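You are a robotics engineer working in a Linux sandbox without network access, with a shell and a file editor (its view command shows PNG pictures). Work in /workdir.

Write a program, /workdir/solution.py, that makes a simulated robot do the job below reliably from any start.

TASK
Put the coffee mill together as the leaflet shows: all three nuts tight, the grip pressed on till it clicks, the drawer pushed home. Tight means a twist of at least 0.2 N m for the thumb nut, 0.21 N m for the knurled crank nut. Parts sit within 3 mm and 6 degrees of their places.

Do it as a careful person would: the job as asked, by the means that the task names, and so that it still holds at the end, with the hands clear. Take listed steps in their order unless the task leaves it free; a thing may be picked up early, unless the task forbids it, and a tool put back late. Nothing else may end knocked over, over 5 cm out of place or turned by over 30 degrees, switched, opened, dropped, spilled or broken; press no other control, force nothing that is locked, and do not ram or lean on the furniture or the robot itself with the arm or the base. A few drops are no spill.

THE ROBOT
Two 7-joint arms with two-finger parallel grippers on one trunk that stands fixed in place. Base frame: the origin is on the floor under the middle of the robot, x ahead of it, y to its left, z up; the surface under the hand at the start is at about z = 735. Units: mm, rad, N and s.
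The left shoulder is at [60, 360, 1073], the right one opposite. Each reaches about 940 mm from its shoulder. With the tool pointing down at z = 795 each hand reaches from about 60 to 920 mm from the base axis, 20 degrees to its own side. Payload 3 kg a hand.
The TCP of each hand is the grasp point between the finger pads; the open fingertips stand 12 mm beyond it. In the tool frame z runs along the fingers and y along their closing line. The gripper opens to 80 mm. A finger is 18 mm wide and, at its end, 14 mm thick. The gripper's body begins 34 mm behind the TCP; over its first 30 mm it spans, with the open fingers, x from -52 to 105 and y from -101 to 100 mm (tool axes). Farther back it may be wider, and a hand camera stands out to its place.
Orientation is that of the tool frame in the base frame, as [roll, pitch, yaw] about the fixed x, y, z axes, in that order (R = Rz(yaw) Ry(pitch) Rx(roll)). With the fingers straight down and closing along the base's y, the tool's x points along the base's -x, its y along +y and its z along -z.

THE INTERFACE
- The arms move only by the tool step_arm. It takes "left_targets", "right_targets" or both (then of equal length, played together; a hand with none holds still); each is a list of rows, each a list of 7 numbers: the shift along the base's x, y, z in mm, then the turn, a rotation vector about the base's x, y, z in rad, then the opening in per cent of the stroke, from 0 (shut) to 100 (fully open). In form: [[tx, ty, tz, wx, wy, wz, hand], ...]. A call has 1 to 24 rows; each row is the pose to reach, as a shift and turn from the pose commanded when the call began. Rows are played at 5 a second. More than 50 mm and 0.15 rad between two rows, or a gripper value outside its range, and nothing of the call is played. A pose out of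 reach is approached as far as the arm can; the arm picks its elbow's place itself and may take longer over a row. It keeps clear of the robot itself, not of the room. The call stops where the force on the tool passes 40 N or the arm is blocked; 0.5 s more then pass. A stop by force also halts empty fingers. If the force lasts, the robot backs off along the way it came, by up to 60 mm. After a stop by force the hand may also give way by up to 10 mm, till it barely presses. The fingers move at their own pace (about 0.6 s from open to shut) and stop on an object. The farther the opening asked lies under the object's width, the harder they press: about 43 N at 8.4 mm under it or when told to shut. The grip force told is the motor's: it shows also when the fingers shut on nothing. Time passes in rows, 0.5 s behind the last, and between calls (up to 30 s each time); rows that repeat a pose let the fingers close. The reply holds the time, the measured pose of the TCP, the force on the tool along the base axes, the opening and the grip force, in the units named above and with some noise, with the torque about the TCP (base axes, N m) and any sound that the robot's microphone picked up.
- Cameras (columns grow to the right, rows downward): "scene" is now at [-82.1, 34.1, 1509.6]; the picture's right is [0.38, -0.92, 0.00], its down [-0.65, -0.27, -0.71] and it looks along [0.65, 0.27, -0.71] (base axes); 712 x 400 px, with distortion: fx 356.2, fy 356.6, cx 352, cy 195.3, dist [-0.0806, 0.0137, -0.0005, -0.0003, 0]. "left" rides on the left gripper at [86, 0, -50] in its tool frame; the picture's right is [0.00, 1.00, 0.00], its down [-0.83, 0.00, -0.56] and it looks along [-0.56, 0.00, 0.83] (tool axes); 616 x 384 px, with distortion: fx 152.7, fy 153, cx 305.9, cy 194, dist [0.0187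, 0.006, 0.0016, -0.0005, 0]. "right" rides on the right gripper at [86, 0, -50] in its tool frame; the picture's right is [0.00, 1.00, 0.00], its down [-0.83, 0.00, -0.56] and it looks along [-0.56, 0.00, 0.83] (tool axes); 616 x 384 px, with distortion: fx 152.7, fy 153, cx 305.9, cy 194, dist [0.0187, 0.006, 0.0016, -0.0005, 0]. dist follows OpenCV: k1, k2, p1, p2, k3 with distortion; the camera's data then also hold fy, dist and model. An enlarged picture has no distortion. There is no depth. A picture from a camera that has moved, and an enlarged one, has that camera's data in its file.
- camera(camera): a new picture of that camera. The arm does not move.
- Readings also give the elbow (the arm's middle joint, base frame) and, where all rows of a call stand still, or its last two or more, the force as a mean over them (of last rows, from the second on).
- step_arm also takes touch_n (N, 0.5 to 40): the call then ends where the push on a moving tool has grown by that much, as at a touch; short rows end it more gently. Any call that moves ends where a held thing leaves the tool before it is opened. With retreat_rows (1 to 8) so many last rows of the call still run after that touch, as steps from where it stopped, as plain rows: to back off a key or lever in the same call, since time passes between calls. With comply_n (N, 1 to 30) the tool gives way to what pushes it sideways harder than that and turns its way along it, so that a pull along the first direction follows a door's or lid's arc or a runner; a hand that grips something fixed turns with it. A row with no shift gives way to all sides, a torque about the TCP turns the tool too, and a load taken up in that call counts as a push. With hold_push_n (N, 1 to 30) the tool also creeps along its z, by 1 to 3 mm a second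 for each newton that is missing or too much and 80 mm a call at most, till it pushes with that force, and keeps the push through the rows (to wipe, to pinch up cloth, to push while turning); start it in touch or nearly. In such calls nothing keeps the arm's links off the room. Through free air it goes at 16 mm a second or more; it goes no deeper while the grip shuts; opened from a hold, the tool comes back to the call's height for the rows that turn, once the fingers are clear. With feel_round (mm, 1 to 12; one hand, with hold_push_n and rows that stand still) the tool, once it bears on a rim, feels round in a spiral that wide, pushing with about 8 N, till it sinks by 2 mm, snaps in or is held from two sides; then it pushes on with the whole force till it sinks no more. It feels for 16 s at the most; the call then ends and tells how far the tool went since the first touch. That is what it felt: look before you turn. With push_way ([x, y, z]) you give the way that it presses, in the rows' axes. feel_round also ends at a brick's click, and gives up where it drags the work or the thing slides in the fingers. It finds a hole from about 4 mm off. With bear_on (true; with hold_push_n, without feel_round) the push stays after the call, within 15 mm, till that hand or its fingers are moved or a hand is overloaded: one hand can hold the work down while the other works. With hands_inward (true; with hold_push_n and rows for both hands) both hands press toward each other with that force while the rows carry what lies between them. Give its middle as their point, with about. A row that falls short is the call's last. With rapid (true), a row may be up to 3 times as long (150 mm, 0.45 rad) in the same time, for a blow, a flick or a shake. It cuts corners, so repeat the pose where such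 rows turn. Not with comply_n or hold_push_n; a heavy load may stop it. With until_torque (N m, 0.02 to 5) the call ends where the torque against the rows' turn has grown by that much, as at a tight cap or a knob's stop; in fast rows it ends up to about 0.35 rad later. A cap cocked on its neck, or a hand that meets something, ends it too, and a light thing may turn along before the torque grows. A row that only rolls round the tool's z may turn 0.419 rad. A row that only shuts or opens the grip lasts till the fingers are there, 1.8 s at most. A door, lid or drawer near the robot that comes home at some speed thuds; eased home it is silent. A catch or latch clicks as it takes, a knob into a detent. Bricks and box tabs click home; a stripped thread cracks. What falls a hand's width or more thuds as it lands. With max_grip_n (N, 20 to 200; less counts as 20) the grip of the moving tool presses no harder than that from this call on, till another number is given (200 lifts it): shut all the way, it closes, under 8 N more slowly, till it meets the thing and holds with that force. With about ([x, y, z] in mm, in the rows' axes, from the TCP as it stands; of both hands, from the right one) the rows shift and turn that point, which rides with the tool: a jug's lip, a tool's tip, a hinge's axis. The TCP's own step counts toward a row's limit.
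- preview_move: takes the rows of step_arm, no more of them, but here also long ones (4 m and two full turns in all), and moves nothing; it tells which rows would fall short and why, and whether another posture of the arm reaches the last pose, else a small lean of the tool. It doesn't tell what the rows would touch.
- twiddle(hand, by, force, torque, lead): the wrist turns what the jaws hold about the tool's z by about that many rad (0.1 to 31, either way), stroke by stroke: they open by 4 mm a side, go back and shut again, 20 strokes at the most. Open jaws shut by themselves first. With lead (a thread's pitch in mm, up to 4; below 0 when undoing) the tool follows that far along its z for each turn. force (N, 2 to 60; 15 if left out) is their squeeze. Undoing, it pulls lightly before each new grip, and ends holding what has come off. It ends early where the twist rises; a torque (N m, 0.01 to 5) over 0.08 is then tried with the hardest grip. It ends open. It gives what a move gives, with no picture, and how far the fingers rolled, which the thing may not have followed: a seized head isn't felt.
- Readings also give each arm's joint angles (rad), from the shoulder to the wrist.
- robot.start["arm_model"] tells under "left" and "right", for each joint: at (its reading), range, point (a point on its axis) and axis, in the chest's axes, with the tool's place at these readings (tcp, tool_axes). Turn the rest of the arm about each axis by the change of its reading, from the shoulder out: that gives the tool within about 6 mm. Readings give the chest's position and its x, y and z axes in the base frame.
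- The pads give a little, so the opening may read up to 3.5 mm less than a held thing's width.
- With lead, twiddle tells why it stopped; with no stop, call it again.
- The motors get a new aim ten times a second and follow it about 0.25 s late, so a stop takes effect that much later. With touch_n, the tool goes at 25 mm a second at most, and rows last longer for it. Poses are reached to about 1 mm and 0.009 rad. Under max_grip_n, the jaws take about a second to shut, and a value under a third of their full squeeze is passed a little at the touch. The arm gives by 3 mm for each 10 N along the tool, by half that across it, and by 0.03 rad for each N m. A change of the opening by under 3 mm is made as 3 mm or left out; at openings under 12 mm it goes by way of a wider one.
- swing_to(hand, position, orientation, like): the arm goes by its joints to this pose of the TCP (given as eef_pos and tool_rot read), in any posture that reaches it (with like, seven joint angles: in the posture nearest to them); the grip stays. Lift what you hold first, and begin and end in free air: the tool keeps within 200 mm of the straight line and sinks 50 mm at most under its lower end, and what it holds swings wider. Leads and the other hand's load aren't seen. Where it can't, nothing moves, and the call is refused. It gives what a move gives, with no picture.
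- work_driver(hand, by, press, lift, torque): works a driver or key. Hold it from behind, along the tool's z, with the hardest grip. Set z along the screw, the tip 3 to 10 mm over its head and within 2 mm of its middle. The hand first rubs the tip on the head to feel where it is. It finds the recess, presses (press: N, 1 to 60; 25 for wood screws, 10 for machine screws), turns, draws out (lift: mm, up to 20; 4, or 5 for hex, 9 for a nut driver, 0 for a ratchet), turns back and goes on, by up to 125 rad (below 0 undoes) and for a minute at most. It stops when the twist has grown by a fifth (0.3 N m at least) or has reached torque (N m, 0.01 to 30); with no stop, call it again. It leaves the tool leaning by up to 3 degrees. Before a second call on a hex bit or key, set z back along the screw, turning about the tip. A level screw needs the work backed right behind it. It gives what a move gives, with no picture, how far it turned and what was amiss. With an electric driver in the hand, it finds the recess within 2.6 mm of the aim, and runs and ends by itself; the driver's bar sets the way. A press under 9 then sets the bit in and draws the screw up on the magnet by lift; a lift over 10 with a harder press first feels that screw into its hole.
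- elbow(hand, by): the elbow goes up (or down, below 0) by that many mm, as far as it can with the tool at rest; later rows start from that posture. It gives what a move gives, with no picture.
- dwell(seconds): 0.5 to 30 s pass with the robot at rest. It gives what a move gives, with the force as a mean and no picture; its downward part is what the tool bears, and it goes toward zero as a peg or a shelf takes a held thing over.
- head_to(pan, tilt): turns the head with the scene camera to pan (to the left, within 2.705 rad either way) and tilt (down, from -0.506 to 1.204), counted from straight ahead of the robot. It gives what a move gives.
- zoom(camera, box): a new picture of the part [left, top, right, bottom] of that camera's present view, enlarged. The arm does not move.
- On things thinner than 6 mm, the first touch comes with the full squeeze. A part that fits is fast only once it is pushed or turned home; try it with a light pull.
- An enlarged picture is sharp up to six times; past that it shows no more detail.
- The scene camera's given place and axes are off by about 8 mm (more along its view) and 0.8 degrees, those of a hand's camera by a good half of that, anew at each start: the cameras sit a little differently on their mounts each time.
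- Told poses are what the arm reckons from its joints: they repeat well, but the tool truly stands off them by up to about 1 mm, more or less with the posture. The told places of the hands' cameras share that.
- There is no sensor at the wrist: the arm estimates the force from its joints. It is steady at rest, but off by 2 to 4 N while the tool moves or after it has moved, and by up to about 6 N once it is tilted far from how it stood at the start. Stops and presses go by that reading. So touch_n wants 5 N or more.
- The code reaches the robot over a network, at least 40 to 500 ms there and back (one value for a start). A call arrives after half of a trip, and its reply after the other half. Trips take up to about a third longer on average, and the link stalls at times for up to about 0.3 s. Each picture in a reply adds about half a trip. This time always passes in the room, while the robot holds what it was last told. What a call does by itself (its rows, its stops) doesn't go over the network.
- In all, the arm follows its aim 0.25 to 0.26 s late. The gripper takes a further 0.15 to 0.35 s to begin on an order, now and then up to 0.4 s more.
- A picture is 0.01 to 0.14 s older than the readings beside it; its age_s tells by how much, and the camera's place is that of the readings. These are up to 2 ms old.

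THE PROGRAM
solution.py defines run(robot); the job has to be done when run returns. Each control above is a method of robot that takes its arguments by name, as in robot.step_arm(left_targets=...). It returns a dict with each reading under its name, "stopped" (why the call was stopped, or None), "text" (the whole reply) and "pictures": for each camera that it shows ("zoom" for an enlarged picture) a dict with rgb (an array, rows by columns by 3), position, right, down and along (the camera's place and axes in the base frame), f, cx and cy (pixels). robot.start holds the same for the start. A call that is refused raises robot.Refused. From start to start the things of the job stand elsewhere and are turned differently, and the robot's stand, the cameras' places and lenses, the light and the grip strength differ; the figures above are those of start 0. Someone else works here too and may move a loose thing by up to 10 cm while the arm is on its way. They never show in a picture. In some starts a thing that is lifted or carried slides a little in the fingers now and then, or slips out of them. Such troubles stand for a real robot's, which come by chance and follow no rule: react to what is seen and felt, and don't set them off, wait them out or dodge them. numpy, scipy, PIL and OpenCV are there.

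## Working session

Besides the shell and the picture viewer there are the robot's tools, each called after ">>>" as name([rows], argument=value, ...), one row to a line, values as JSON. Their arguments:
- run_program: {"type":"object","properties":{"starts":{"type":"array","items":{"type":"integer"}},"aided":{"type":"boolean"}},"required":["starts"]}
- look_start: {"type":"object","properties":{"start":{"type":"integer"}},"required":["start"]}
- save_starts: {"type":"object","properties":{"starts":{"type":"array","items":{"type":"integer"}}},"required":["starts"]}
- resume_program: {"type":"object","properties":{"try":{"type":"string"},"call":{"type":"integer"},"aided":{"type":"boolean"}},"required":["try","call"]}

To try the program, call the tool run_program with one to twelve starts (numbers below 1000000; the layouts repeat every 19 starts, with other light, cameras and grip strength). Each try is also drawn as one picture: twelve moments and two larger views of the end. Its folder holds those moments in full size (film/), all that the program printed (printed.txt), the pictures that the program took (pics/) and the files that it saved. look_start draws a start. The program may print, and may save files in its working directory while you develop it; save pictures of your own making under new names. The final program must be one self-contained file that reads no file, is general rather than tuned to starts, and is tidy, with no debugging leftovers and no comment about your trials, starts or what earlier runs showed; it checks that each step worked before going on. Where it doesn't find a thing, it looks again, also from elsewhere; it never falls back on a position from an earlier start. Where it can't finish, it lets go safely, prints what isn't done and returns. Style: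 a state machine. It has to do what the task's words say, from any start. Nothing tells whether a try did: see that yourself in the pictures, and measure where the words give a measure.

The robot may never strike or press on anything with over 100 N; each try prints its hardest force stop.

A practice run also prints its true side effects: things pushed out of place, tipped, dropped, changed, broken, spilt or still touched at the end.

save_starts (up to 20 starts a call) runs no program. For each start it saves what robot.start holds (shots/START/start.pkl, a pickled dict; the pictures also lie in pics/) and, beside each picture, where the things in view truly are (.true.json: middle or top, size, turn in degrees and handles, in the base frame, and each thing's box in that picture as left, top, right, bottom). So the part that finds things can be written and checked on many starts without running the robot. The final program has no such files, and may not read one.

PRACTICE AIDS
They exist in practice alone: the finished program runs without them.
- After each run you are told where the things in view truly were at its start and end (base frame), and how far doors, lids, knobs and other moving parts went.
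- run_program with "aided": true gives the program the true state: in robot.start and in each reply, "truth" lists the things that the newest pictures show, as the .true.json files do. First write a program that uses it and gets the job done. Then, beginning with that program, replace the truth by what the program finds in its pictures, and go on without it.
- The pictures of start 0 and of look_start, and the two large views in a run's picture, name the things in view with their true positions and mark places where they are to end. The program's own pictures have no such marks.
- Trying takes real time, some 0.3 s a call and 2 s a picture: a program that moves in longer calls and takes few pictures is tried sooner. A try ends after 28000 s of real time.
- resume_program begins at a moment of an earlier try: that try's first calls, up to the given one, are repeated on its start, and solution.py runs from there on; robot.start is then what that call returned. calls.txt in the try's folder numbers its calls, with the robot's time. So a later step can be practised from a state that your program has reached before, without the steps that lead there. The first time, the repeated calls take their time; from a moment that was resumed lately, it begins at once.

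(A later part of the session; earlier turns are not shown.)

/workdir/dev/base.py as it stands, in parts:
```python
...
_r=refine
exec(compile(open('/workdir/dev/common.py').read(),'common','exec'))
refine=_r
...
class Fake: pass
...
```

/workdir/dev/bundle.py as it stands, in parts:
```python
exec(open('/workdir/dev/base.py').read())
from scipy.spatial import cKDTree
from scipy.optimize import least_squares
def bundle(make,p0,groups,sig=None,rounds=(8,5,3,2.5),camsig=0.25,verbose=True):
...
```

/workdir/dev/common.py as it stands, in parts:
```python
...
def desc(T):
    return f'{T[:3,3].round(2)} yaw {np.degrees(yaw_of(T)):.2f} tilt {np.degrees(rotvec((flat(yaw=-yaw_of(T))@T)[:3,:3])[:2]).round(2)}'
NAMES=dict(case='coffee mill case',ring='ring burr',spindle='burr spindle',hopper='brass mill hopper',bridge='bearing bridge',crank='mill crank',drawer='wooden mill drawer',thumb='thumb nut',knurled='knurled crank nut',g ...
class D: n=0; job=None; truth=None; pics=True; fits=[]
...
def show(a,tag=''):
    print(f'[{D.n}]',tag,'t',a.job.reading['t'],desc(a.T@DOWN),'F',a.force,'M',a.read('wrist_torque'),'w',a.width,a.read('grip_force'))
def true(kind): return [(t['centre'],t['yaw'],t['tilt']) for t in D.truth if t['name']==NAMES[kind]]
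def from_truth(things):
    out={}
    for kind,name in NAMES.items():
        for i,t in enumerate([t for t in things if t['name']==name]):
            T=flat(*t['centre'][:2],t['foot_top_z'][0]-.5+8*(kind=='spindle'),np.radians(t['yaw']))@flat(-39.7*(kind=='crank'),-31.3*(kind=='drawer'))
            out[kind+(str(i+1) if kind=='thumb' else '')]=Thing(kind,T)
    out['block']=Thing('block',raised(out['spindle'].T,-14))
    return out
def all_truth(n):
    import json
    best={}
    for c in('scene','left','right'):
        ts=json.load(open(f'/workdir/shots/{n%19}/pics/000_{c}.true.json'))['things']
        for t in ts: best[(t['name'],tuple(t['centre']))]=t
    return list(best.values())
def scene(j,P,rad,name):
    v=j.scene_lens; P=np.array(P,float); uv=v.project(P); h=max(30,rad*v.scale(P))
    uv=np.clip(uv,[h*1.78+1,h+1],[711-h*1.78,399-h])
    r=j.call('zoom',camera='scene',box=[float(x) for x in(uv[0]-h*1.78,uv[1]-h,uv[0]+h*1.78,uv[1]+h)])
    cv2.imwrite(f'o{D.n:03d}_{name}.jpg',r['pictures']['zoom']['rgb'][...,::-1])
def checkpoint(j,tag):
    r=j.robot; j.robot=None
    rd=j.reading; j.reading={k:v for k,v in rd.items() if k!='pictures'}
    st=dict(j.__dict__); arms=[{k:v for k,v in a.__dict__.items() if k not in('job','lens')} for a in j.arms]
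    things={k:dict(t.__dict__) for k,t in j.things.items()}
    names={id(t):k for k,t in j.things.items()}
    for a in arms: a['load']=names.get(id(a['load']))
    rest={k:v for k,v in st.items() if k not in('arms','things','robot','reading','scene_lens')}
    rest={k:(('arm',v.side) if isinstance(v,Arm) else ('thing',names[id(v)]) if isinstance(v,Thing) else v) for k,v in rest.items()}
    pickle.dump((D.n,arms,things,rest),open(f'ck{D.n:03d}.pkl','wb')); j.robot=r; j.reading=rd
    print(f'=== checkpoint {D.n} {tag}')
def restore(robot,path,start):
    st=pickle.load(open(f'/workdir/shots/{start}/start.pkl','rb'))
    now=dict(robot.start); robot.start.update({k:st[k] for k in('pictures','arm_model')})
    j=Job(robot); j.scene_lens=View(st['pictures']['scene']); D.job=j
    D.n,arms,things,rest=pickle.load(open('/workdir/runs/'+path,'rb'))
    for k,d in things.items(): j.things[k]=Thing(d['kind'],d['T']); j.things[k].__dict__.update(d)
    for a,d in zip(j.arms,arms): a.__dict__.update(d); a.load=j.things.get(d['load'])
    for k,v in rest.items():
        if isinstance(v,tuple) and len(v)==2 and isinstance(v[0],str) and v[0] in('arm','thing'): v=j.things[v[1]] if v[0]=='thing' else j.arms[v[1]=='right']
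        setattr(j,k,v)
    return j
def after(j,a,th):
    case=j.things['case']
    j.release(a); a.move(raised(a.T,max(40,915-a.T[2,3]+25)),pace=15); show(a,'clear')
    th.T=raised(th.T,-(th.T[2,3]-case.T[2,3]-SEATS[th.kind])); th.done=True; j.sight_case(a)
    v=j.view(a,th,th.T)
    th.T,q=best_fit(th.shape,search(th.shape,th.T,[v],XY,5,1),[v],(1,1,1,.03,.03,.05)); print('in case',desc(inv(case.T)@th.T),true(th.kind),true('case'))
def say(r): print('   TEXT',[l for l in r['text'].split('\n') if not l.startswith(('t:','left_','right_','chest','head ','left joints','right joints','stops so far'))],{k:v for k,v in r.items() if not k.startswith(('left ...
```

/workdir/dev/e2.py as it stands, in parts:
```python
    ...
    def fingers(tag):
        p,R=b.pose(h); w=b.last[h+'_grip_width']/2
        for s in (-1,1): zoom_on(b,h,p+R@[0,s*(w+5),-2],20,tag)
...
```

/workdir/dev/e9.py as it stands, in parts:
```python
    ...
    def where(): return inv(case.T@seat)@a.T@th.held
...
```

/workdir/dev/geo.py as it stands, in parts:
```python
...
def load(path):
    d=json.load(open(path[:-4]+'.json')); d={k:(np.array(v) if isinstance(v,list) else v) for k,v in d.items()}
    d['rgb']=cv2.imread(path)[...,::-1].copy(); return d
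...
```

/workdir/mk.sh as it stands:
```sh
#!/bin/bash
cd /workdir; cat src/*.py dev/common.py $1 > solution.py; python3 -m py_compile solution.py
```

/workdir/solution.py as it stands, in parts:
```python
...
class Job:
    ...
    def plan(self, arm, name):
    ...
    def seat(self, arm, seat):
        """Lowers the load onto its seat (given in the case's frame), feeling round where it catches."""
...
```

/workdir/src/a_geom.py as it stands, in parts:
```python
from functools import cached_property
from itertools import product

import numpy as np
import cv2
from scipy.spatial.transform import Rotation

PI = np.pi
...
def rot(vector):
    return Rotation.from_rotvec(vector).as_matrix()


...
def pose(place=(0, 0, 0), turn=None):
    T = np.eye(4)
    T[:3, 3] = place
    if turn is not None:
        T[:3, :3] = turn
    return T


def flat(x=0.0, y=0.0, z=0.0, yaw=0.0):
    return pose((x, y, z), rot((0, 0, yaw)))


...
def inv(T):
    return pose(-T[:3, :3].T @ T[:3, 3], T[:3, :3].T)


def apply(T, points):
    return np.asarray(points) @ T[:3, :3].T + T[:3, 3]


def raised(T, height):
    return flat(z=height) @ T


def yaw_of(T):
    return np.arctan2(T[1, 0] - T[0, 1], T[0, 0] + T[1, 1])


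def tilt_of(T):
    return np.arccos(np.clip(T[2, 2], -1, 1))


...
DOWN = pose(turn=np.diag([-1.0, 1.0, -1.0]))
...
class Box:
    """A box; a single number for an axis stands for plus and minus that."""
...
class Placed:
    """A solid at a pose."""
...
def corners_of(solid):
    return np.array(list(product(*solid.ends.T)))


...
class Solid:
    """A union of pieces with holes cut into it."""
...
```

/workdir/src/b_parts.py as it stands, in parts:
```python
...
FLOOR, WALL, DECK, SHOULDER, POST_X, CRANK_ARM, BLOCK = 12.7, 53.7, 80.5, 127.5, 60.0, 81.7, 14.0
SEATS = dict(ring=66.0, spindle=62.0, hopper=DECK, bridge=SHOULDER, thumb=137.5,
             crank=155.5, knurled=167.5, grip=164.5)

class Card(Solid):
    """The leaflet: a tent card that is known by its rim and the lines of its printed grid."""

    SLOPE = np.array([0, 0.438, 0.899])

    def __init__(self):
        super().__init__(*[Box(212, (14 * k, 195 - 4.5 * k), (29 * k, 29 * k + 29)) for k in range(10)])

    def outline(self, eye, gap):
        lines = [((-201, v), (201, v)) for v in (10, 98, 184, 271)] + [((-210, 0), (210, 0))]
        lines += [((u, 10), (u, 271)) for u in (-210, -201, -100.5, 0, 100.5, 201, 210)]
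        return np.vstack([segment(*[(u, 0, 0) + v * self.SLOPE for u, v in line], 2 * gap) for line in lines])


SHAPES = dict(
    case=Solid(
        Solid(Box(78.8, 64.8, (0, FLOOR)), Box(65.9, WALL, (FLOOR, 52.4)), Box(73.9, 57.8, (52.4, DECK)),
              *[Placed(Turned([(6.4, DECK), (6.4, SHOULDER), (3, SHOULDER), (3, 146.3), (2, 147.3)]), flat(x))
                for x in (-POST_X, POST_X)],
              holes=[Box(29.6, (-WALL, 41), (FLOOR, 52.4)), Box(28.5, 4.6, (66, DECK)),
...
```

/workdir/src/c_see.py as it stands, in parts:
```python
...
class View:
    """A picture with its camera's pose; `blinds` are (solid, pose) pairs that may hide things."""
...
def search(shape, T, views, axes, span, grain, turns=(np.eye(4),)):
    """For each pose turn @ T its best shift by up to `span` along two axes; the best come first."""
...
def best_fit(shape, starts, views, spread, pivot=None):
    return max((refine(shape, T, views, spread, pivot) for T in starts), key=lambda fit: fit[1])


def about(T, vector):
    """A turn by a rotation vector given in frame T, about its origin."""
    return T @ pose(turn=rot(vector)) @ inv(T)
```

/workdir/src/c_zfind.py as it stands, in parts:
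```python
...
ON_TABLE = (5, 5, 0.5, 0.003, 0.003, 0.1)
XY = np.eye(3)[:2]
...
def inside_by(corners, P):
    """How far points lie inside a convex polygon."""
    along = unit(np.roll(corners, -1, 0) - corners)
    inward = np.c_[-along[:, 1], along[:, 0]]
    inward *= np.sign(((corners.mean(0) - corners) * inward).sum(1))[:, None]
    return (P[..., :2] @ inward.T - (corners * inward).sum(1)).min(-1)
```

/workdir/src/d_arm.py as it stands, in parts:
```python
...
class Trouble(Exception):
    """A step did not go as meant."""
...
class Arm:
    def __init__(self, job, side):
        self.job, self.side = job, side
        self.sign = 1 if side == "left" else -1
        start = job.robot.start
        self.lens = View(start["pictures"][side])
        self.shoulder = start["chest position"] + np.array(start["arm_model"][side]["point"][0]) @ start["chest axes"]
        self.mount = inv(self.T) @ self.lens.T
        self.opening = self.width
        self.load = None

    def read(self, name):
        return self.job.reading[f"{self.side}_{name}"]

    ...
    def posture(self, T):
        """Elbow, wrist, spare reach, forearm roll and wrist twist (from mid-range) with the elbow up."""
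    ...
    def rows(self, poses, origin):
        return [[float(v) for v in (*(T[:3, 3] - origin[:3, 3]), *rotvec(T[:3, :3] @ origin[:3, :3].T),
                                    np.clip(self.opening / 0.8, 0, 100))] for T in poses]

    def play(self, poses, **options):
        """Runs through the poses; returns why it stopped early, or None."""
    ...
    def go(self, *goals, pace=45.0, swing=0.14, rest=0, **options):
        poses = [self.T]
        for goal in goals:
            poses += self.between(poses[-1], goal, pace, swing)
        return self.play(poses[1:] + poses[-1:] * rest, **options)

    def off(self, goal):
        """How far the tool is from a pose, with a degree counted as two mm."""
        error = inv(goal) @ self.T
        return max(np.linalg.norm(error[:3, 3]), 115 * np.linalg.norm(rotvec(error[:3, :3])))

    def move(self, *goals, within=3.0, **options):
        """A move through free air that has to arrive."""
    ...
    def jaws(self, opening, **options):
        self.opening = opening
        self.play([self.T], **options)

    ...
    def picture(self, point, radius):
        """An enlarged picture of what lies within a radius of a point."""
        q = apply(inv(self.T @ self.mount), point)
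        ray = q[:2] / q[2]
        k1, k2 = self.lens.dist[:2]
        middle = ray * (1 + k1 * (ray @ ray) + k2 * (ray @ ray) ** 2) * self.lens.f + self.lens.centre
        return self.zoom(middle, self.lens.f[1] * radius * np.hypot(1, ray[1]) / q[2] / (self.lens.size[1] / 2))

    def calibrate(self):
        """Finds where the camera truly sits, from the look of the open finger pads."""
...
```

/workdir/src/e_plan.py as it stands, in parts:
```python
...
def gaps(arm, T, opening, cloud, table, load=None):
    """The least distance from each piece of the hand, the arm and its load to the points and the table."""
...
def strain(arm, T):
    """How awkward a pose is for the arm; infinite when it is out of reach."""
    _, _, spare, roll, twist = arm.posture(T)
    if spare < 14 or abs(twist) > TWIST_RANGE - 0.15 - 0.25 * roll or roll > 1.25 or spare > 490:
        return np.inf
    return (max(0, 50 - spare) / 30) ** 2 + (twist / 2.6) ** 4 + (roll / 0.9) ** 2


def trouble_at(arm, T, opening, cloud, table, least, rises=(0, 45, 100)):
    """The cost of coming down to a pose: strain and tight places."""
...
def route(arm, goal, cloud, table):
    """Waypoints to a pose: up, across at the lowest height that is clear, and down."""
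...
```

```bash
cd /workdir && cp -r src src_old1 && python3 - <<'EOF'
s=open('src/b_parts.py').read()
old=s[s.index('SEATS = dict('):s.index('class Card')]
s=s.replace(old,'\n\n')
open('src/b_parts.py','w').write(s)
EOF
cat > src/f_parts.py <<'EOF'


# ---------------------------------------------------------------- how each part is handled

def hold(x=0.0, y=0.0, z=0.0, yaw=0.0, pitch=0.0, roll=0.0):
    """A pose of the hand in a part's frame; the camera looks along `yaw`, and `pitch` lifts it."""
    return flat(x, y, z, yaw) @ pose(turn=rot((roll, 0, 0)) @ rot((0, pitch, 0))) @ DOWN


class Handling(NamedTuple):
    width: float    # between the fingers
    grasps: list    # those with which the part can be fitted
    carries: list   # further ones, only to move it on the table
    turns: tuple    # the yaws at which it fits its seat
    rise: float     # this far over its seat it is clear of the mill
    drop: float     # this far over its seat it is guided, and may be let go


ROUND = np.arange(24) * PI / 12
PITCHES = (-0.45, 0.45, 0.8)


def all_round(z, pitches=(0,)):
    return [hold(z=z, yaw=yaw, pitch=pitch) for yaw in ROUND for pitch in pitches]


def across(xs, z, pitches=(0,)):
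    return [hold(x=x, z=z, yaw=yaw, pitch=pitch) for x in xs for yaw in (0, PI) for pitch in pitches]


HANDLING = dict(
    ring=Handling(42, [hold(z=21, yaw=yaw) for yaw in ROUND if abs(np.cos(yaw)) > 0.7],
                  all_round(27, (0, *PITCHES)), (0, PI), 19, 8),
    spindle=Handling(11.5, all_round(90), [], ROUND[::6], 44, 1.5),
    hopper=Handling(4, [flat(yaw=yaw) @ hold(0, side * 42.6, 44.5, 0, 0.5, -side * 0.35) for yaw in ROUND for side in (-1, 1)],
                    [], ROUND, 105, 4),
    bridge=Handling(21.4, [flat(yaw=yaw) @ hold(x=37, z=14) for yaw in (0, PI)],
                    across((-37, 0, 37), 15, (0, *PITCHES)), (0, PI), 59, 3),
    thumb=Handling(26.3, all_round(16), all_round(15.5, PITCHES), ROUND, 15, 7.5),
    crank=Handling(22, across((0,), 14.5), across((0,), 15, PITCHES), (0,), 29, 2.5),
    knurled=Handling(29.2, all_round(16), all_round(16, PITCHES), ROUND, 18, 10),
    grip=Handling(31.4, all_round(26), all_round(24, PITCHES), ROUND, 23, 14),
    drawer=Handling(56.6, [hold(y=12, z=30, yaw=side * PI / 2, pitch=-side * lean)
                           for side, lean in ((1, 0.2), (1, 0.35), (-1, 0.55), (-1, 0.65), (-1, 0.8))],
                    [hold(y=y, z=30, yaw=side * PI / 2, pitch=pitch) for y in (12, 35) for side in (-1, 1)
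                     for pitch in (0, *PITCHES)], (0,), 0, 0))

# The leaflet's steps in their order: each part's name, what it sits on, and where.
STEPS = dict(ring=("case", flat(z=66.5)),
             spindle=("case", flat(z=62)),
             hopper=("case", flat(z=DECK)),
             bridge=("case", flat(z=SHOULDER)),
             thumb1=("case", flat(-POST_X, 0, SHOULDER + 10)),
             thumb2=("case", flat(POST_X, 0, SHOULDER + 10)),
             crank=("spindle", flat(z=93.6)),
             knurled=("spindle", flat(z=105.6)),
             grip=("crank", flat(CRANK_ARM, 0, 9)),
             drawer=("case", flat(0, -WALL, FLOOR)))
DRAWER_CLEAR, DRAWER_HELD = 108.0, 58.0
KNOB = (0, -28.6, 20.6)


class Thing:
    def __init__(self, name, T):
        self.name, self.kind, self.T = name, name.rstrip("12"), T
        self.shape, self.handling = SHAPES[self.kind], HANDLING.get(self.kind)
        self.held = self.bias = None
        self.on_mill, self.done = name == "case", False
EOF
cat > src/g_job.py <<'EOF'


# ---------------------------------------------------------------- the job

IN_HAND = (3, 0.3, 3, 0.02, 0.1, 0.02)


class Lost(Trouble):
    """A thing is not where it was thought to be."""


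class Plan(NamedTuple):
    cost: float
    arm: Arm = None
    grasp: np.ndarray = None
    goal: np.ndarray = None     # the seat, in the frame of what the part sits on, or a place on the table
    direct: bool = True


class Job:
    def __init__(self, robot):
        self.robot, self.reading = robot, robot.start
        self.arms = [Arm(self, "left"), Arm(self, "right")]
        self.things = {}

    def call(self, name, **arguments):
        reply = getattr(self.robot, name)(**arguments)
        if "left_eef_pos" in reply:
            self.reading = reply
        return reply

    def cloud(self, *without):
        return np.vstack([apply(thing.T, thing.shape.skin) for thing in self.things.values()
                          if thing not in without and thing.held is None])

    def base(self, part):
        return self.things[STEPS[part.name][0]]

    def travel(self, arm, goal, **options):
        for other in self.arms:
            if other is not arm and other.off(other.rest) > 30:
                other.move(*route(other, other.rest, self.cloud(), self.table))
        arm.move(*route(arm, goal, self.cloud(), self.table), **options)

    # ------------------------------------------------------------ planning

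    def make_plan(self, part):
        """The best way to fit a part, or else to set it down where it can be taken up better."""
        cloud, how, known = self.cloud(part), part.handling, {}

        def cost(arm, T, wider=15, least=3.0, rises=(0, 45, 100)):
            key = (arm.side, wider, (np.round(T, 2) + 0.0).tobytes())
            if key not in known:
                known[key] = trouble_at(arm, T, how.width + wider, cloud, self.table, least, rises)
            return known[key]

        def arrival(arm, grasp, seat):
            T = self.base(part).T @ seat
            if part.kind == "drawer":
                return (cost(arm, T @ flat(y=-DRAWER_CLEAR) @ grasp)
                        + cost(arm, T @ flat(y=-DRAWER_HELD) @ grasp, rises=(0, 45)))
            return cost(arm, raised(T @ grasp, how.drop), 8, 0.2)

        seats = [STEPS[part.name][1] @ flat(yaw=turn) for turn in how.turns]
        endings = [best_of(Plan(arrival(arm, grasp, seat), arm, grasp, seat) for seat in seats)
                   for arm in self.arms for grasp in how.grasps]
        endings = [plan for plan in endings if plan.arm]

        def finish(T):
            return best_of(plan._replace(cost=plan.cost + cost(plan.arm, T @ plan.grasp)) for plan in endings)

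        best = finish(part.T)
        if best.cost < 9 or not endings or part.kind == "spindle":
            return best
        takes = [Plan(cost(arm, part.T @ grasp) + 2 * tilt_of(grasp @ DOWN), arm, grasp)
                 for arm in self.arms for grasp in how.grasps + how.carries]
        takes = sorted((plan for plan in takes if np.isfinite(plan.cost)), key=lambda plan: plan.cost)[:6]
        relay = Plan(np.inf)
        for spot in self.free_spots(part, cloud):
            for yaw in ROUND[::2]:
                T = flat(*spot, self.table, yaw) @ flat(*-part.shape.ends.mean(0)[:2])
                then = finish(T).cost
                if then < min(relay.cost, best.cost - 3):
                    relay = best_of([relay] + [Plan(take.cost + cost(take.arm, T @ take.grasp) + then, take.arm, take.grasp, T, False)
                                               for take in takes])
        return relay if relay.arm else best

    def free_spots(self, part, cloud, count=5):
        """Roomy places on the table that lie handy for both arms."""
        (x0, y0), (x1, y1) = self.top.min(0), self.top.max(0)
        spots = np.stack(np.meshgrid(np.arange(x0, x1, 15), np.arange(y0, y1, 15)), -1).reshape(-1, 2)
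        radius = np.linalg.norm(np.ptp(part.shape.ends[:, :2], axis=0)) / 2
        room = cKDTree(cloud[:, :2]).query(spots)[0] - radius
        tall = cKDTree(cloud[cloud[:, 2] > self.table + 40, :2]).query(spots)[0]
        edge = inside_by(self.top, spots) - radius
        far = np.max([np.linalg.norm(spots - arm.shoulder[:2], axis=1) for arm in self.arms], 0)
        score = np.minimum(room, 50) + np.minimum(tall, 130) / 2 + np.minimum(edge, 70) - np.maximum(far, 690) / 3
        score[(room < 15) | (edge < 15)] = -np.inf
        while count and np.isfinite(score.max()):
            spot, count = spots[score.argmax()], count - 1
            score[np.linalg.norm(spots - spot, axis=1) < 80] = -np.inf
            yield spot

    # ------------------------------------------------------------ close looks

    def view(self, arm, thing, point, radius):
        """A close picture round a point, with all that may hide the thing."""
        view = arm.picture(point, radius)
        if arm.load:
            arm.load.T = arm.T @ arm.load.held
        view.blinds += [(other.shape, other.T) for other in self.things.values()
                        if other is not thing and np.linalg.norm(other.T[:2, 3] - point[:2]) < 220]
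        return view

    def portrait(self, arm, thing, T):
        ends = thing.shape.ends
        return self.view(arm, thing, apply(T, ends.mean(0)), np.linalg.norm(ends[1] - ends[0]) * 0.36 + 8)

    def locate(self, arm, thing, earlier=()):
        view = self.portrait(arm, thing, thing.T)
        start = search(thing.shape, thing.T, [view], XY, 4 if earlier else 12, 1)
        T, share = best_fit(thing.shape, start, [view], ON_TABLE)
        if share < 0.45:
            raise Lost(f"the {thing.kind} is not in its place")
        if earlier and np.linalg.norm((T - thing.T)[:3, 3]) < 1.5:
            T, share = refine(thing.shape, T, [*earlier, view], ON_TABLE, reaches=(4, 3, 2.5))
        thing.T = T
        return view

    def check_load(self, arm):
        """Measures how the load now lies in the fingers."""
        part = arm.load
        if abs(arm.width - part.handling.width) > 4:
            raise Lost(f"the {part.kind} has left the fingers")
        T = arm.T @ part.held @ part.bias
        view = self.portrait(arm, part, T)
        pivot = arm.T @ pose((0, 0, 5))
        pinched = part.kind == "hopper"
        spread = (3, 0.6, 3, 0.1, 0.1, 0.1) if pinched else IN_HAND
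        found, share = refine(part.shape, T, [view], spread, pivot)
        if share < 0.75:
            others = (-0.1, 0, 0.1) if pinched else (0,)
            turns = [about(pivot, (a, b, c)) for a in others for b in np.arange(-4, 5) * 0.06 for c in others]
            starts = search(part.shape, T, [view], arm.T[:3, [0, 2]].T, 8, 1, turns)[:3]
            found, share = best_fit(part.shape, [found] + starts, [view], spread, pivot)
        if share < 0.42:
            raise Lost(f"the {part.kind} is not to be seen in the fingers")
        slip = inv(T) @ found
        if np.linalg.norm(slip[:3, 3]) > 0.5 or tilt_of(slip) > 0.012 or abs(yaw_of(slip)) > 0.012:
            part.held = inv(arm.T) @ found @ inv(part.bias)
        part.T = arm.T @ part.held

    def sight_mill(self, arm, point):
        """Measures where the mill now stands, from what is seen of it round a point."""
        case, mounted = self.things["case"], [thing for thing in self.things.values() if thing.on_mill]
        shape = Solid(*[Placed(thing.shape, inv(case.T) @ thing.T) for thing in mounted])
        view = self.view(arm, case, point, 62)
        view.blinds = [blind for blind in view.blinds if not any(blind[1] is thing.T for thing in mounted)]
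        spread = (2, 2, 0.15, 0.001, 0.001, 0.03)
        T, share = refine(shape, case.T, [view], spread)
        if share < 0.65:
            starts = search(shape, case.T, [view], XY, 12, 1.5, [about(case.T, (0, 0, a * 0.04)) for a in range(-3, 4)])
            T, share = best_fit(shape, [T] + starts[:2], [view], spread)
        change = T @ inv(case.T)
        for thing in mounted:
            thing.T = change @ thing.T

    def sight_seat(self, arm, part):
        base = self.base(part)
        point = (base.T @ STEPS[part.name][1])[:3, 3]
        self.sight_mill(arm, point + (0, 0, 12))
        if base.kind != "case":
            view = self.view(arm, base, point + (0, 0, 12), 25)
            T, share = refine(base.shape, base.T, [view], (1, 1, 0.1, 0.001, 0.001, 0.03))
            if share > 0.5:
                base.T = T

    # ------------------------------------------------------------ handling

    def pick(self, arm, part, grasp):
        width = part.handling.width
        arm.opening = width + 15
        clear = part.shape.ends[1, 2] + 18 - grasp[2, 3]
        self.travel(arm, raised(part.T @ grasp, clear + 60))
        high = self.locate(arm, part)
        arm.move(raised(part.T @ grasp, clear))
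        self.locate(arm, part, [high])
        if arm.go(part.T @ grasp, pace=5, touch_n=9):
            raise Lost(f"the hand met something on its way to the {part.kind}")
        arm.jaws(0)
        if abs(arm.width - width) > 2.5:
            raise Lost(f"the {part.kind} is not between the fingers")
        part.held, part.bias, arm.load = inv(arm.T) @ part.T, np.eye(4), part
        if part.kind != "hopper":
            view = self.portrait(arm, part, part.T)
            T, _ = refine(part.shape, part.T, [view], (1, 1, 0.03, 0.01, 0.01, 0.05))
            free, _ = refine(part.shape, T, [view], IN_HAND, pivot=arm.T)
            part.held, part.bias = inv(arm.T) @ T, inv(T) @ free
        arm.move(raised(arm.T, 30), pace=10)
        self.check_load(arm)

    def release(self, arm, wider=9):
        part = arm.load
        part.T = arm.T @ part.held
        arm.jaws(arm.width + wider)
        part.held = arm.load = None

    def set_down(self, arm, T):
        part = arm.load
        self.travel(arm, raised(T @ inv(part.held), 25))
        self.check_load(arm)
        arm.move(raised(T @ inv(part.held), 10))
        arm.go(raised(T @ inv(part.held), -1.5), pace=2, touch_n=6)
        self.release(arm, 14)
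        part.T = flat(*part.T[:2, 3], self.table, yaw_of(part.T))
        arm.move(raised(arm.T, 60), pace=15)

    def lower(self, arm, seat):
        """Lowers the load onto its seat, feeling round where it catches."""
        part = arm.load
        base, rise, drop = self.base(part), part.handling.rise, part.handling.drop

        def left():
            return (inv(base.T @ seat) @ arm.T @ part.held)[2, 3]

        self.travel(arm, raised(base.T @ seat @ inv(part.held), rise + 1))
        for _ in range(4):
            self.check_load(arm)
            self.sight_seat(arm, part)
            arm.move(raised(base.T @ seat @ inv(part.held), rise))
            for _ in range(3):
                arm.go(raised(arm.T, drop - 3 - left()), pace=1.6, touch_n=6)
                caught = left()
                note("down", inv(base.T @ seat) @ arm.T @ part.held)
                if caught < drop:
                    break
                arm.play([arm.T] * 4, hold_push_n=5, feel_round=2)
                note("felt", inv(base.T @ seat) @ arm.T @ part.held)
                if left() < drop or caught - left() < 1.5:
                    break
            self.check_load(arm)
            note("seen", inv(base.T @ seat) @ arm.T @ part.held)
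            if left() < drop and tilt_of(part.T) < 0.08:
                return
            rise = min(part.handling.rise, left() + 8)
            arm.move(raised(arm.T, rise - left()), pace=5)
        raise Trouble(f"the {part.kind} does not go onto its seat")

    def slide_in(self, arm, seat):
        """Sets the drawer's back end into the case's opening and slides it part of the way in."""
        part, case = arm.load, self.things["case"]

        def out(far, high=1.0):
            return case.T @ seat @ flat(0, -far, high) @ inv(part.held)

        self.travel(arm, out(DRAWER_CLEAR, 4))
        for _ in range(4):
            self.check_load(arm)
            self.sight_mill(arm, apply(case.T @ seat, (0, 0, 35)))
            arm.move(out(97, 2.5), out(95))
            arm.go(out(DRAWER_HELD), pace=3, touch_n=6)
            note("slid", inv(case.T @ seat) @ arm.T @ part.held)
            self.check_load(arm)
            self.sight_mill(arm, apply(case.T @ seat, (0, 0, 35)))
            note("seen", inv(case.T @ seat) @ arm.T @ part.held)
            if (inv(case.T @ seat) @ part.T)[1, 3] > -DRAWER_HELD - 10:
                return
            arm.move(out(100), pace=5)
        raise Trouble("the drawer does not go into the case")

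    def pushing_pose(self, arm, home):
        """The pose, in the drawer's frame, in which the shut fingertips best push on its knob."""
        cloud, found = self.cloud(self.things["drawer"]), []
        for yaw, lean in product(ROUND[abs(np.sin(ROUND)) > 0.6], (0.3, 0.45, 0.6, 0.75, 0.9)):
            T = pose(turn=rot((lean, 0, 0))) @ hold(yaw=yaw)
            tips = apply(T, corners_of(Box(8.5, 12, (0, 11.5))))
            T = pose(KNOB - tips[tips[:, 1] > tips[:, 1].max() - 1].mean(0)) @ T
            found.append(Plan(2 * abs(np.cos(yaw)) + trouble_at(arm, home @ T, 0, cloud, self.table, 3, (0,))
                              + trouble_at(arm, home @ flat(y=-DRAWER_HELD - 20) @ T, 0, cloud, self.table, 3), arm, T))
        return best_of(found).grasp


def best_of(plans):
    return min([Plan(np.inf), *plans], key=lambda plan: plan.cost)
EOF
python3 - <<'EOF'
s=open('/workdir/src/a_geom.py').read()
s=s.replace("from itertools import product\n","from itertools import product\nfrom typing import NamedTuple\n").replace("from scipy.spatial.transform","from scipy.spatial import cKDTree\nfrom scipy.spatial.transform")
open('/workdir/src/a_geom.py','w').write(s)
s=open('/workdir/src/d_arm.py').read()
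s=s.replace("        self.opening = self.width\n","        self.rest = flat(380, self.sign * 440, 1100) @ DOWN\n        self.opening = self.width\n")
open('/workdir/src/d_arm.py','w').write(s)
s=open('/workdir/dev/common.py').read()
s=s.replace("out[kind+(str(i+1) if kind=='thumb' else '')]=Thing(kind,T)","nm=kind+(str(i+1) if kind=='thumb' else ''); out[nm]=Thing(nm,T)")
s=s.replace("j.things[k]=Thing(d['kind'],d['T']); j.things[k].__dict__.update(d)","j.things[k]=Thing(k,d['T']); j.things[k].__dict__.update(d)")
s=s.replace("things={k:dict(t.__dict__) for k,t in j.things.items()}","things={k:{a:b for a,b in t.__dict__.items() if a not in('shape','handling')} for k,t in j.things.items()}")
s=s[:s.index('def after(')]+s[s.index('def say('):]
s+='''
def note(tag,T): print(f'   [{D.n}] {tag}',desc(T))
def setup(robot,n):
    j=Job(robot); D.job=j; j.table=734.5; j.things=from_truth(all_truth(n)); j.scene_lens=View(robot.start['pictures']['scene'])
    found,top=pickle.load(open(f'/workdir/dev/found{n%19}.pkl','rb')); j.top=top
    if n%19!=10: j.things['leaflet']=Thing('leaflet',found['leaflet0'])
    for t in j.things.values(): t.T[2,3]+=734.5-j.things['drawer'].T[2,3]
    return j
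def which(robot):
    c=[t for t in robot.start['truth'] if t['name']==NAMES['case']][0]['centre']
    return min(range(19),key=lambda n:np.linalg.norm(from_truth(all_truth(n))['case'].T[:2,3]-c[:2]))
'''
open('/workdir/dev/common.py','w').write(s)
EOF
cat > dev/t_plan.py <<'EOF'
exec(open('/workdir/dev/base.py').read())
for n in (map(int,sys.argv[1:]) if sys.argv[1:] else range(19)):
    r=Fake(); r.start=pickle.load(open(f'/workdir/shots/{n}/start.pkl','rb')); j=setup(r,n)
    s=f'{n:2d} '; t0=time.time()
    for name in STEPS:
        th=j.things[name]; s+=f' {name[:2]}'
        for k in range(3):
            p=j.make_plan(th); s+=f' {p.cost:.0f}'+(p.arm.side[0] if p.arm else '')
            if p.direct: break
            th.T=p.goal; s+=f'>({p.goal[0,3]:.0f},{p.goal[1,3]:.0f})'
        th.T=j.base(th).T@(p.goal if p.arm else STEPS[name][1]); th.on_mill=True
        if name=='spindle': th.T=j.things['case'].T@STEPS[name][1]
    s+=' push '+str(j.pushing_pose(j.arms[n==17],th.T) is not None)
    print(s,f'{time.time()-t0:.0f}s',flush=True)
EOF
python3 dev/t_plan.py
```

```text
 0  ri 5l>(583,18) 4l sp 0l ho 3l br 4l th 2l th 2l cr 4l kn 2l gr 0l dr 1l>(601,79) 1l push True 9s
 1  ri 4l sp 0l ho 4l br 4l th 2l th 2l cr 3l kn 2l gr 0l dr 2l push True 3s
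 2  ri 4l sp 0l ho 3l br 4l th 2l th 2l cr 3l kn 2l gr 0l dr 2l push True 3s
 3  ri 4l sp 0l ho 3l br 5l th 2l th 3l cr 3l kn 2l gr 0l dr 1l>(601,30) 1l push True 4s
 4  ri 5l sp 0l ho 3l br 4l th 2l th 2l cr 3l kn 2l gr 0l dr 3l>(587,39) 3l push True 4s
 5  ri 4l>(496,160) 4l sp 0l ho 3l br 4l th 2l th 2l cr 3l kn 5r>(571,-95) 2l gr 0l dr 1l>(587,-110) 1l push True 11s
 6  ri 5l sp 0l ho 3l br 4l th 2l th 2l cr 3l kn 2l gr 0l dr 1l push True 3s
 7  ri 4l sp 0l ho 3l br 4l th 2l th 2l cr 3l kn 2l gr 0l dr 4l push True 3s
 8  ri 4l sp 0l ho 3l br 4l th 2l th 2l cr 4l kn 2l gr 0l dr 5l push True 3s
 9  ri 4l sp 0l ho 3l br 4l th 2l th 8l>(558,53) 2l cr 3l kn 2l gr 0l dr 1l>(585,112) 1l push True 7s
10  ri 5l sp 0l ho 3l br 4l th 2l th 8l>(546,-127) 2l cr 3l kn 2l gr 1l dr 2l push True 5s
11  ri 4l sp 0l ho 3l br 4l th 2l th 2l cr inf kn 2l gr 0l dr 1r>(531,-94) 1l push True 7s
12  ri 4l sp 0l ho 3l br 4l th 2l th 2l cr 3l kn 2l gr 0l dr 3l push True 3s
13  ri 4l>(568,-21) 4l sp 0l ho 3l br 4l th 2l th 2l cr 3l kn 2l gr 0l dr 3l push True 6s
14  ri 4l sp 0l ho 3l br 4l th 9l>(450,178) 2l th 2l cr inf kn 2l gr 0l dr 2r>(537,72) 2l push True 8s
15  ri 5l>(605,144) 4l sp 0l ho 3l br 4l th 2l th 2l cr 3l kn 8r>(545,-81) 2l gr 0l dr 3l push True 10s
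16  ri 4l sp 0l ho 3l br 7l>(648,63) 4l th 2l th 2l cr 3l kn 11l>(498,-57) 2l gr 0l dr 2l push True 7s
17  ri 4r sp 0r ho 3r br 4r th 2r th 2r cr 3r kn 2r gr 0r dr inf push True 4s
18  ri 5l sp 0l ho 3l br 4l th 2l th 3l cr 3l kn 2l gr inf dr 4l push True 3s
```

```bash
cd /workdir && cat > dev/t_plan3.py <<'EOF'
exec(open('/workdir/dev/base.py').read())
for n,target in((11,'crank'),(14,'crank'),(17,'drawer'),(18,'grip')):
    r=Fake(); r.start=pickle.load(open(f'/workdir/shots/{n}/start.pkl','rb')); j=setup(r,n)
    for name in STEPS:
        if name==target: break
        th=j.things[name]; th.T=j.base(th).T@STEPS[name][1]
    th=j.things[target]; print(n,target,desc(th.T),'case',desc(j.things['case'].T),'leaflet',desc(j.things['leaflet'].T))
    print('  near',[(k,int(np.linalg.norm((t.T-th.T)[:2,3]))) for k,t in j.things.items() if np.linalg.norm((t.T-th.T)[:2,3])<170])
    cloud=j.cloud(th); how=th.handling
    for a in j.arms:
        L=[]
        for g in how.grasps+how.carries:
            T=th.T@g; sp=min(a.posture(raised(T,h))[2] for h in(0,100)); room=gaps(a,T,how.width+15,cloud,j.table)
            L.append((round(sp),np.isfinite(max(strain(a,raised(T,h)) for h in(0,100))),round(room.min()),int(room.argmin()),round(a.posture(T)[3],1),round(a.posture(T)[4],1)))
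        print('  ',a.side,sorted(L,reverse=True)[:9])
        if target!='drawer': print('   seat',[round(trouble_at(a,raised(j.base(th).T@STEPS[target][1]@g,how.drop),how.width+8,cloud,j.table,.2),1) for g in how.grasps][:8])
EOF
python3 dev/t_plan3.py | sed 's/np.True_/T/g; s/np.False_/F/g; s/np.float64//g'
```

```text
11 crank [589.35 284.92 734.5 ] yaw 3.00 tilt [0. 0.] case [524.  401.  734.5] yaw 176.00 tilt [0. 0.] leaflet [843.08 559.04 734.93] yaw -80.57 tilt [-0.01 -0.02]
  near [('case', 133), ('ring', 133), ('spindle', 133), ('hopper', 133), ('bridge', 133), ('crank', 0), ('thumb1', 112), ('grip', 120)]
   left [(310, T, -25, 13, (0.3), (-2.3)), (309, T, -29, 13, (0.3), (0.7)), (309, F, -29, 13, (0.3), (-2.4)), (257, T, -13, 13, (0.0), (1.0)), (257, T, -13, 13, (0.0), (-2.2)), (166, T, -11, 8, (0.1), (0.9)), (166, T, -11, 8, (0.1), (-2.2)), (89, T, -1, 8, (0.1), (0.9))]
   seat [(1.6), (0.7)]
   right [(20, T, -25, 13, (1.1), (-0.6)), (9, F, -29, 13, (0.5), (2.0)), (9, F, -29, 13, (0.5), (-1.2)), (-36, F, -13, 13, (0.0), (1.6)), (-36, F, -13, 13, (0.0), (-1.5)), (-102, F, -11, 8, (0.3), (1.5)), (-102, F, -11, 8, (0.3), (-1.7)), (-159, F, -1, 8, (0.5), (1.5))]
   seat [inf, inf]
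14 crank [561.56 294.58 734.5 ] yaw -136.00 tilt [0. 0.] case [615.  409.  734.5] yaw -2.00 tilt [0. 0.] leaflet [836.56 636.52 734.94] yaw -91.16 tilt [-0.02  0.03]
  near [('case', 126), ('ring', 126), ('spindle', 126), ('hopper', 126), ('bridge', 126), ('crank', 0), ('thumb1', 116), ('thumb2', 159), ('grip', 95)]
   left [(285, T, -4, 9, (0.0), (1.7)), (285, T, -14, 11, (0.0), (-1.5)), (245, F, 0, 14, (1.3), (-2.4)), (235, T, 0, 14, (0.4), (-1.3)), (235, F, 0, 14, (0.4), (1.9)), (220, T, -28, 13, (0.4), (1.2)), (220, T, -28, 13, (0.4), (-1.9)), (161, T, -58, 15, (0.5), (1.2))]
   seat [(0.7), (1.5)]
   right [(40, T, 0, 14, (0.2), (1.1)), (40, T, 0, 14, (0.2), (-2.1)), (28, F, 0, 14, (1.3), (2.8)), (-27, F, -4, 9, (0.0), (0.9)), (-27, F, -14, 11, (0.0), (-2.2)), (-121, F, -28, 13, (0.1), (0.9)), (-121, F, -28, 13, (0.1), (-2.2)), (-198, F, -58, 15, (0.1), (0.9))]
   seat [inf, inf]
17 drawer [ 823.27 -561.87  734.5 ] yaw 174.00 tilt [0. 0.] case [ 666.  -118.   734.5] yaw -16.00 tilt [0. 0.] leaflet [ 862.13 -278.36  734.97] yaw -94.22 tilt [-0.01  0.01]
  near [('drawer', 0)]
   left [(-327, F, -29, 13, (0.8), (2.6)), (-327, F, -29, 13, (0.8), (2.6)), (-335, F, -29, 13, (0.6), (2.7)), (-342, F, -23, 13, (0.8), (2.6)), (-342, F, -23, 13, (0.5), (2.8)), (-350, F, -16, 13, (0.4), (2.9)), (-350, F, -16, 13, (0.4), (-0.2)), (-360, F, -7, 13, (0.3), (-0.2)), (-366, F, 3, 13, (0.4), (2.9))]
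   right [(14, T, -7, 13, (0.4), (2.5)), (14, F, -16, 13, (0.5), (2.5)), (14, F, -16, 13, (0.5), (-0.6)), (13, F, 12, 13, (0.2), (2.3)), (13, F, -23, 13, (0.6), (-0.5)), (12, F, 3, 13, (0.5), (-0.6)), (12, F, 1, 11, (0.5), (2.5)), (11, F, -29, 13, (0.7), (-0.5)), (9, F, 18, 14, (0.0), (-1.0))]
18 grip [518.  -95.  734.5] yaw -21.00 tilt [0. 0.] case [756.  196.  734.5] yaw -25.00 tilt [0. 0.] leaflet [812.09 654.76 734.96] yaw -95.22 tilt [-0.01  0.01]
  near [('grip', 0)]
   left [(223, T, 9, 14, (0.2), (-2.3)), (221, T, 9, 14, (0.3), (-2.4)), (201, T, 9, 14, (0.7), (-2.2)), (200, T, 9, 14, (0.8), (1.4)), (200, F, 9, 14, (0.8), (-1.8)), (198, T, 9, 14, (1.0), (1.3)), (198, F, 9, 14, (1.0), (-1.9)), (196, F, 9, 14, (0.9), (-2.7)), (195, F, 9, 14, (0.8), (-2.6))]
   seat [inf, inf, inf, inf, inf, inf, inf, inf]
   right [(323, T, 9, 14, (0.1), (-2.3)), (321, T, 9, 14, (0.2), (0.8)), (321, T, 9, 14, (0.2), (-2.4)), (321, F, 9, 14, (0.2), (-2.4)), (320, T, 9, 14, (0.3), (0.8)), (320, T, 9, 14, (0.3), (-2.3)), (309, T, 9, 14, (0.5), (-2.3)), (304, T, 9, 14, (0.6), (-2.4)), (297, T, 9, 14, (0.8), (1.0))]
   seat [inf, inf, inf, inf, inf, inf, inf, inf]
```

```bash
cd /workdir && python3 - <<'EOF'
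s=open('src/f_parts.py').read()
old=s[s.index('class Handling'):s.index("# The leaflet's steps")]
new='''class Grasp(NamedTuple):
    T: np.ndarray
    width: float


class Handling(NamedTuple):
    grasps: list    # those with which the part can be fitted
    carries: list   # further ones, only to move it on the table
    turns: tuple    # the yaws at which it fits its seat
    rise: float     # this far over its seat it is clear of the mill
    drop: float     # this far over its seat it is guided, and may be let go


ROUND = np.arange(24) * PI / 12
ALONG, ACROSS = (0, PI), (-PI / 2, PI / 2)
PITCHES = (0, -0.45, 0.45, 0.8)


def grasps(width, places, yaws, pitches=(0,)):
    return [Grasp(hold(*place, yaw, pitch), width) for place, yaw, pitch in product(places, yaws, pitches)]


HANDLING = dict(
    ring=Handling(grasps(42, [(0, 0, 21)], ROUND[abs(np.cos(ROUND)) > 0.7]),
                  grasps(42, [(0, 0, 27)], ROUND, PITCHES), ALONG, 19, 8),
    spindle=Handling(grasps(11.5, [(0, 0, 90)], ROUND), [], ROUND[::6], 44, 1.5),
    hopper=Handling([Grasp(flat(yaw=yaw) @ hold(0, side * 42.6, 44.5, 0, 0.5, -side * 0.35), 4.5)
                     for yaw in ROUND for side in (-1, 1)], [], ROUND, 105, 4),
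    bridge=Handling(grasps(21.4, [(37, 0, 14)], [0]) + grasps(21.4, [(-37, 0, 14)], [PI]),
                    grasps(21.4, [(x, 0, 15) for x in (-37, 0, 37)], ALONG, PITCHES), ALONG, 59, 3),
    thumb=Handling(grasps(26.3, [(0, 0, 16)], ROUND), grasps(26.3, [(0, 0, 16)], ROUND, PITCHES[1:]), ROUND, 15, 7.5),
    crank=Handling(grasps(22, [(0, 0, 14.5)], ALONG),
                   grasps(22, [(0, 0, 15)], ALONG, PITCHES[1:]) + grasps(13, [(x, 0, 15) for x in (30, 60)], ALONG, PITCHES)
                   + grasps(7, [(CRANK_ARM, 0, 26)], ROUND[::2], PITCHES), (0,), 29, 2.5),
    knurled=Handling(grasps(29.2, [(0, 0, 16)], ROUND), grasps(29.2, [(0, 0, 16)], ROUND, PITCHES[1:]), ROUND, 18, 10),
    grip=Handling(grasps(31.4, [(0, 0, 26)], ROUND, PITCHES[:3]), grasps(31.4, [(0, 0, 24)], ROUND, PITCHES[3:]), ROUND, 23, 14),
    drawer=Handling(grasps(56.6, [(0, 12, 30)], [PI / 2], (-0.2, -0.35)) + grasps(56.6, [(0, 12, 30)], [-PI / 2], (0.55, 0.65, 0.8)),
                    grasps(56.6, [(0, 12, 30), (0, 35, 30)], ACROSS, PITCHES)
                    + grasps(3, [(-26.8, 30, 33), (26.8, 30, 33)], ACROSS, PITCHES[:3])
                    + grasps(3.4, [(0, 89.7, 33)], ALONG, PITCHES[:3]), (0,), 0, 0))

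'''
s=s.replace(old,new).replace("self.held = self.bias = None","self.held = self.bias = self.width = None")
open('src/f_parts.py','w').write(s)
s=open('src/g_job.py').read()
old=s[s.index('        def cost(arm, T, wider'):s.index('    def free_spots')]
new='''        def cost(arm, T, grasp, wider=15, least=3.0, rises=(0, 45, 100)):
            T, opening = T @ grasp.T, grasp.width + wider
            key = (arm.side, opening, (np.round(T, 2) + 0.0).tobytes())
            if key not in known:
                known[key] = trouble_at(arm, T, opening, cloud, self.table, least, rises) + tilt_of(T @ DOWN)
            return known[key]

        def arrival(arm, grasp, seat):
            T = self.base(part).T @ seat
            if part.kind == "drawer":
                return (cost(arm, T @ flat(y=-DRAWER_CLEAR), grasp)
                        + cost(arm, T @ flat(y=-DRAWER_HELD), grasp, rises=(0, 45)))
            return cost(arm, raised(T, how.drop), grasp, 8, 0.2)

        def finish(T):
            return best_of(plan._replace(cost=plan.cost + cost(plan.arm, T, plan.grasp)) for plan in endings)

        seats = [STEPS[part.name][1] @ flat(yaw=turn) for turn in how.turns]
        endings = [best_of(Plan(arrival(arm, grasp, seat), arm, grasp, seat) for seat in seats)
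                   for arm in self.arms for grasp in how.grasps]
        endings = [plan for plan in endings if plan.arm]
        best = finish(part.T)
        if best.cost < 9 or not endings or part.kind == "spindle":
            return best
        takes = [Plan(cost(arm, part.T, grasp) + 3 * (grasp.width < 10), arm, grasp)
                 for arm in self.arms for grasp in how.grasps + how.carries]
        takes = sorted((plan for plan in takes if np.isfinite(plan.cost)), key=lambda plan: plan.cost)[:6]
        relay = Plan(np.inf)
        for spot, yaw in product(self.free_spots(part, cloud), ROUND[::2]):
            T = flat(*spot, self.table, yaw) @ flat(*-part.shape.ends.mean(0)[:2])
            then = finish(T).cost
            if then < min(relay.cost, best.cost - 3):
                relay = best_of([relay] + [Plan(take.cost + cost(take.arm, T, take.grasp) + then, take.arm, take.grasp, T, False)
                                           for take in takes])
        return relay if relay.arm else best

'''
s=s.replace(old,new)
s=s.replace("    grasp: np.ndarray = None\n","    grasp: Grasp = None\n")
s=s.replace("if abs(arm.width - part.handling.width) > 4:","if abs(arm.width - part.width) > 2.5:")
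s=s.replace("""        width = part.handling.width
        arm.opening = width + 15
""","""        grasp, width = grasp
        arm.opening = width + 15
""").replace("part.held, part.bias, arm.load = inv(arm.T) @ part.T, np.eye(4), part","part.held, part.bias, part.width, arm.load = inv(arm.T) @ part.T, np.eye(4), arm.width, part")
s=s.replace("""home @ flat(y=-DRAWER_HELD - 20) @ T, 0, cloud, self.table, 3), arm, T))
        return best_of(found).grasp""","""home @ flat(y=-DRAWER_HELD - 20) @ T, 0, cloud, self.table, 3), arm, goal=T))
        return best_of(found).goal""")
open('src/g_job.py','w').write(s)
s=open('src/e_plan.py').read()
s=s.replace("spare < 14 or","spare < 6 or").replace("(max(0, 50 - spare) / 30) ** 2","(max(0, 50 - spare) / 22) ** 2")
open('src/e_plan.py','w').write(s)
EOF
python3 dev/t_plan.py 11 14 17 18 3 16
```

```text
11  ri 4l sp 0l ho 4l br 4l th 2l th 2l cr 6l>(523,50) 3l kn 2l gr 0l dr 2r>(531,-94) 2l push True 11s
14  ri 4l sp 0l ho 4l br 4l th 9l>(450,178) 2l th 2l cr 6r>(605,137) 3l kn 2l gr 0l dr 5r>(537,72) 4l push True 13s
17  ri 4r sp 0r ho 4r br 4r th 2r th 2r cr 3r kn 2r gr 0r dr 5r push True 4s
18  ri 5l sp 0l ho 4l br 4l th 2l th 3l cr 3l kn 2l gr 1l dr 4l push True 3s
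 3  ri 4l sp 0l ho 5l br 5l th 2l th 4l cr 3l kn 2l gr 0l dr 2l>(601,30) 1l push True 5s
16  ri 4l sp 0l ho 4l br 7l>(648,63) 4l th 2l th 2l cr 3l kn 11l>(588,63) 2l gr 0l dr 2l push True 8s
```

```bash
cd /workdir && cat > dev/e11.py <<'EOF'
def look(j,a,th,seat):
    base=j.base(th); j.sight_mill(a,(base.T@seat)[:3,3]+(0,0,12))
    T0=base.T@seat@flat(yaw=yaw_of(inv(base.T@seat)@th.T))
    v=j.portrait(a,th,T0)
    T,q=best_fit(th.shape,[T0]+search(th.shape,T0,[v],np.eye(3)[[0,2]]*[[.001],[1]],10,1),[v],(.7,.7,3,.03,.03,.05))
    print(f'   [{D.n}] LOOK',th.name,desc(inv(base.T@seat)@T),f'{q:.2f}',true(th.kind),true('case')); return T
def step(j,name):
    th=j.things[name]
    while True:
        p=j.make_plan(th); a=p.arm; print('>>>',name,f'{p.cost:.1f}',a.side,p.direct,'grasp',desc(p.grasp.T@DOWN),'t',j.reading['t'])
        j.pick(a,th,p.grasp); show(a,'picked')
        if p.direct: break
        j.set_down(a,p.goal)
    base=j.base(th); seat=p.goal
    if name=='drawer':
        j.slide_in(a,seat); show(a,'slid'); j.release(a,20); a.move(raised(a.T,45),pace=10)
        P=j.pushing_pose(a,base.T@seat); a.opening=0
        j.travel(a,base.T@seat@flat(y=-DRAWER_HELD-20)@P); checkpoint(j,'push')
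        for k in range(2):
            j.sight_mill(a,apply(base.T@seat,(0,0,35)))
            a.go(base.T@seat@flat(y=3)@P,pace=4,touch_n=8+10*k); show(a,'pushed'); note('tip',inv(base.T@seat)@a.T@inv(P))
            a.move(base.T@seat@flat(y=-25)@P,pace=10)
            j.sight_mill(a,apply(base.T@seat,(0,0,35)))
            v=j.view(a,th,apply(base.T@seat,(0,-10,20)),45)
            T,q=best_fit(th.shape,search(th.shape,base.T@seat,[v],(base.T[:3,:2]*[.001,1]).T,40,1),[v],(.5,3,.5,.01,.01,.01))
            print('DRAWER',desc(inv(base.T@seat)@T),q,true('drawer'),true('case'))
        a.move(raised(a.T,200)); return
    j.lower(a,seat); show(a,'lowered')
    if th.kind in('thumb','knurled'):
        checkpoint(j,name+' lowered')
        th.T=a.T@th.held; th.held=a.load=None
        for k in range(6):
            r=j.call('twiddle',hand=a.side,by=12.6,force=15,torque=0.3,lead=1.0); say(r); show(a,'twiddled'); a.opening=a.width
            look(j,a,th,seat); print('   crank',true('crank'),true('spindle'))
            if r['stopped'] or r['fingers rolled']<12: break
    elif name=='grip':
        checkpoint(j,name+' lowered')
        for F in(8,16,28):
            r=j.call('step_arm',**{a.side+'_targets':a.rows([a.T]*6,a.T)},hold_push_n=F,push_way=[0,0,-1]); say(r); show(a,'pressed'); note('grip',inv(base.T@seat)@a.T@th.held)
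        j.release(a)
    else: j.release(a)
    a.move(raised(a.T,max(30,j.table+(185 if name in('ring','spindle') else 0)-a.T[2,3])),pace=15)
    th.T=look(j,a,th,seat); th.on_mill=th.done=True
    if name=='spindle': th.T=th.T@flat(yaw=-round(yaw_of(inv(base.T)@th.T)/(PI/2))*PI/2)
    checkpoint(j,name+' done')
def run(robot):
    j=setup(robot,which(robot))
    for a in j.arms: print('cal',a.calibrate())
    try:
        for name in STEPS: step(j,name)
    except Trouble as e:
        print('TROUBLE',e); [show(a) for a in j.arms]; scene(j,j.things['case'].T[:3,3],300,'trouble')
EOF
./mk.sh dev/e11.py
```

```text
(no output)
```

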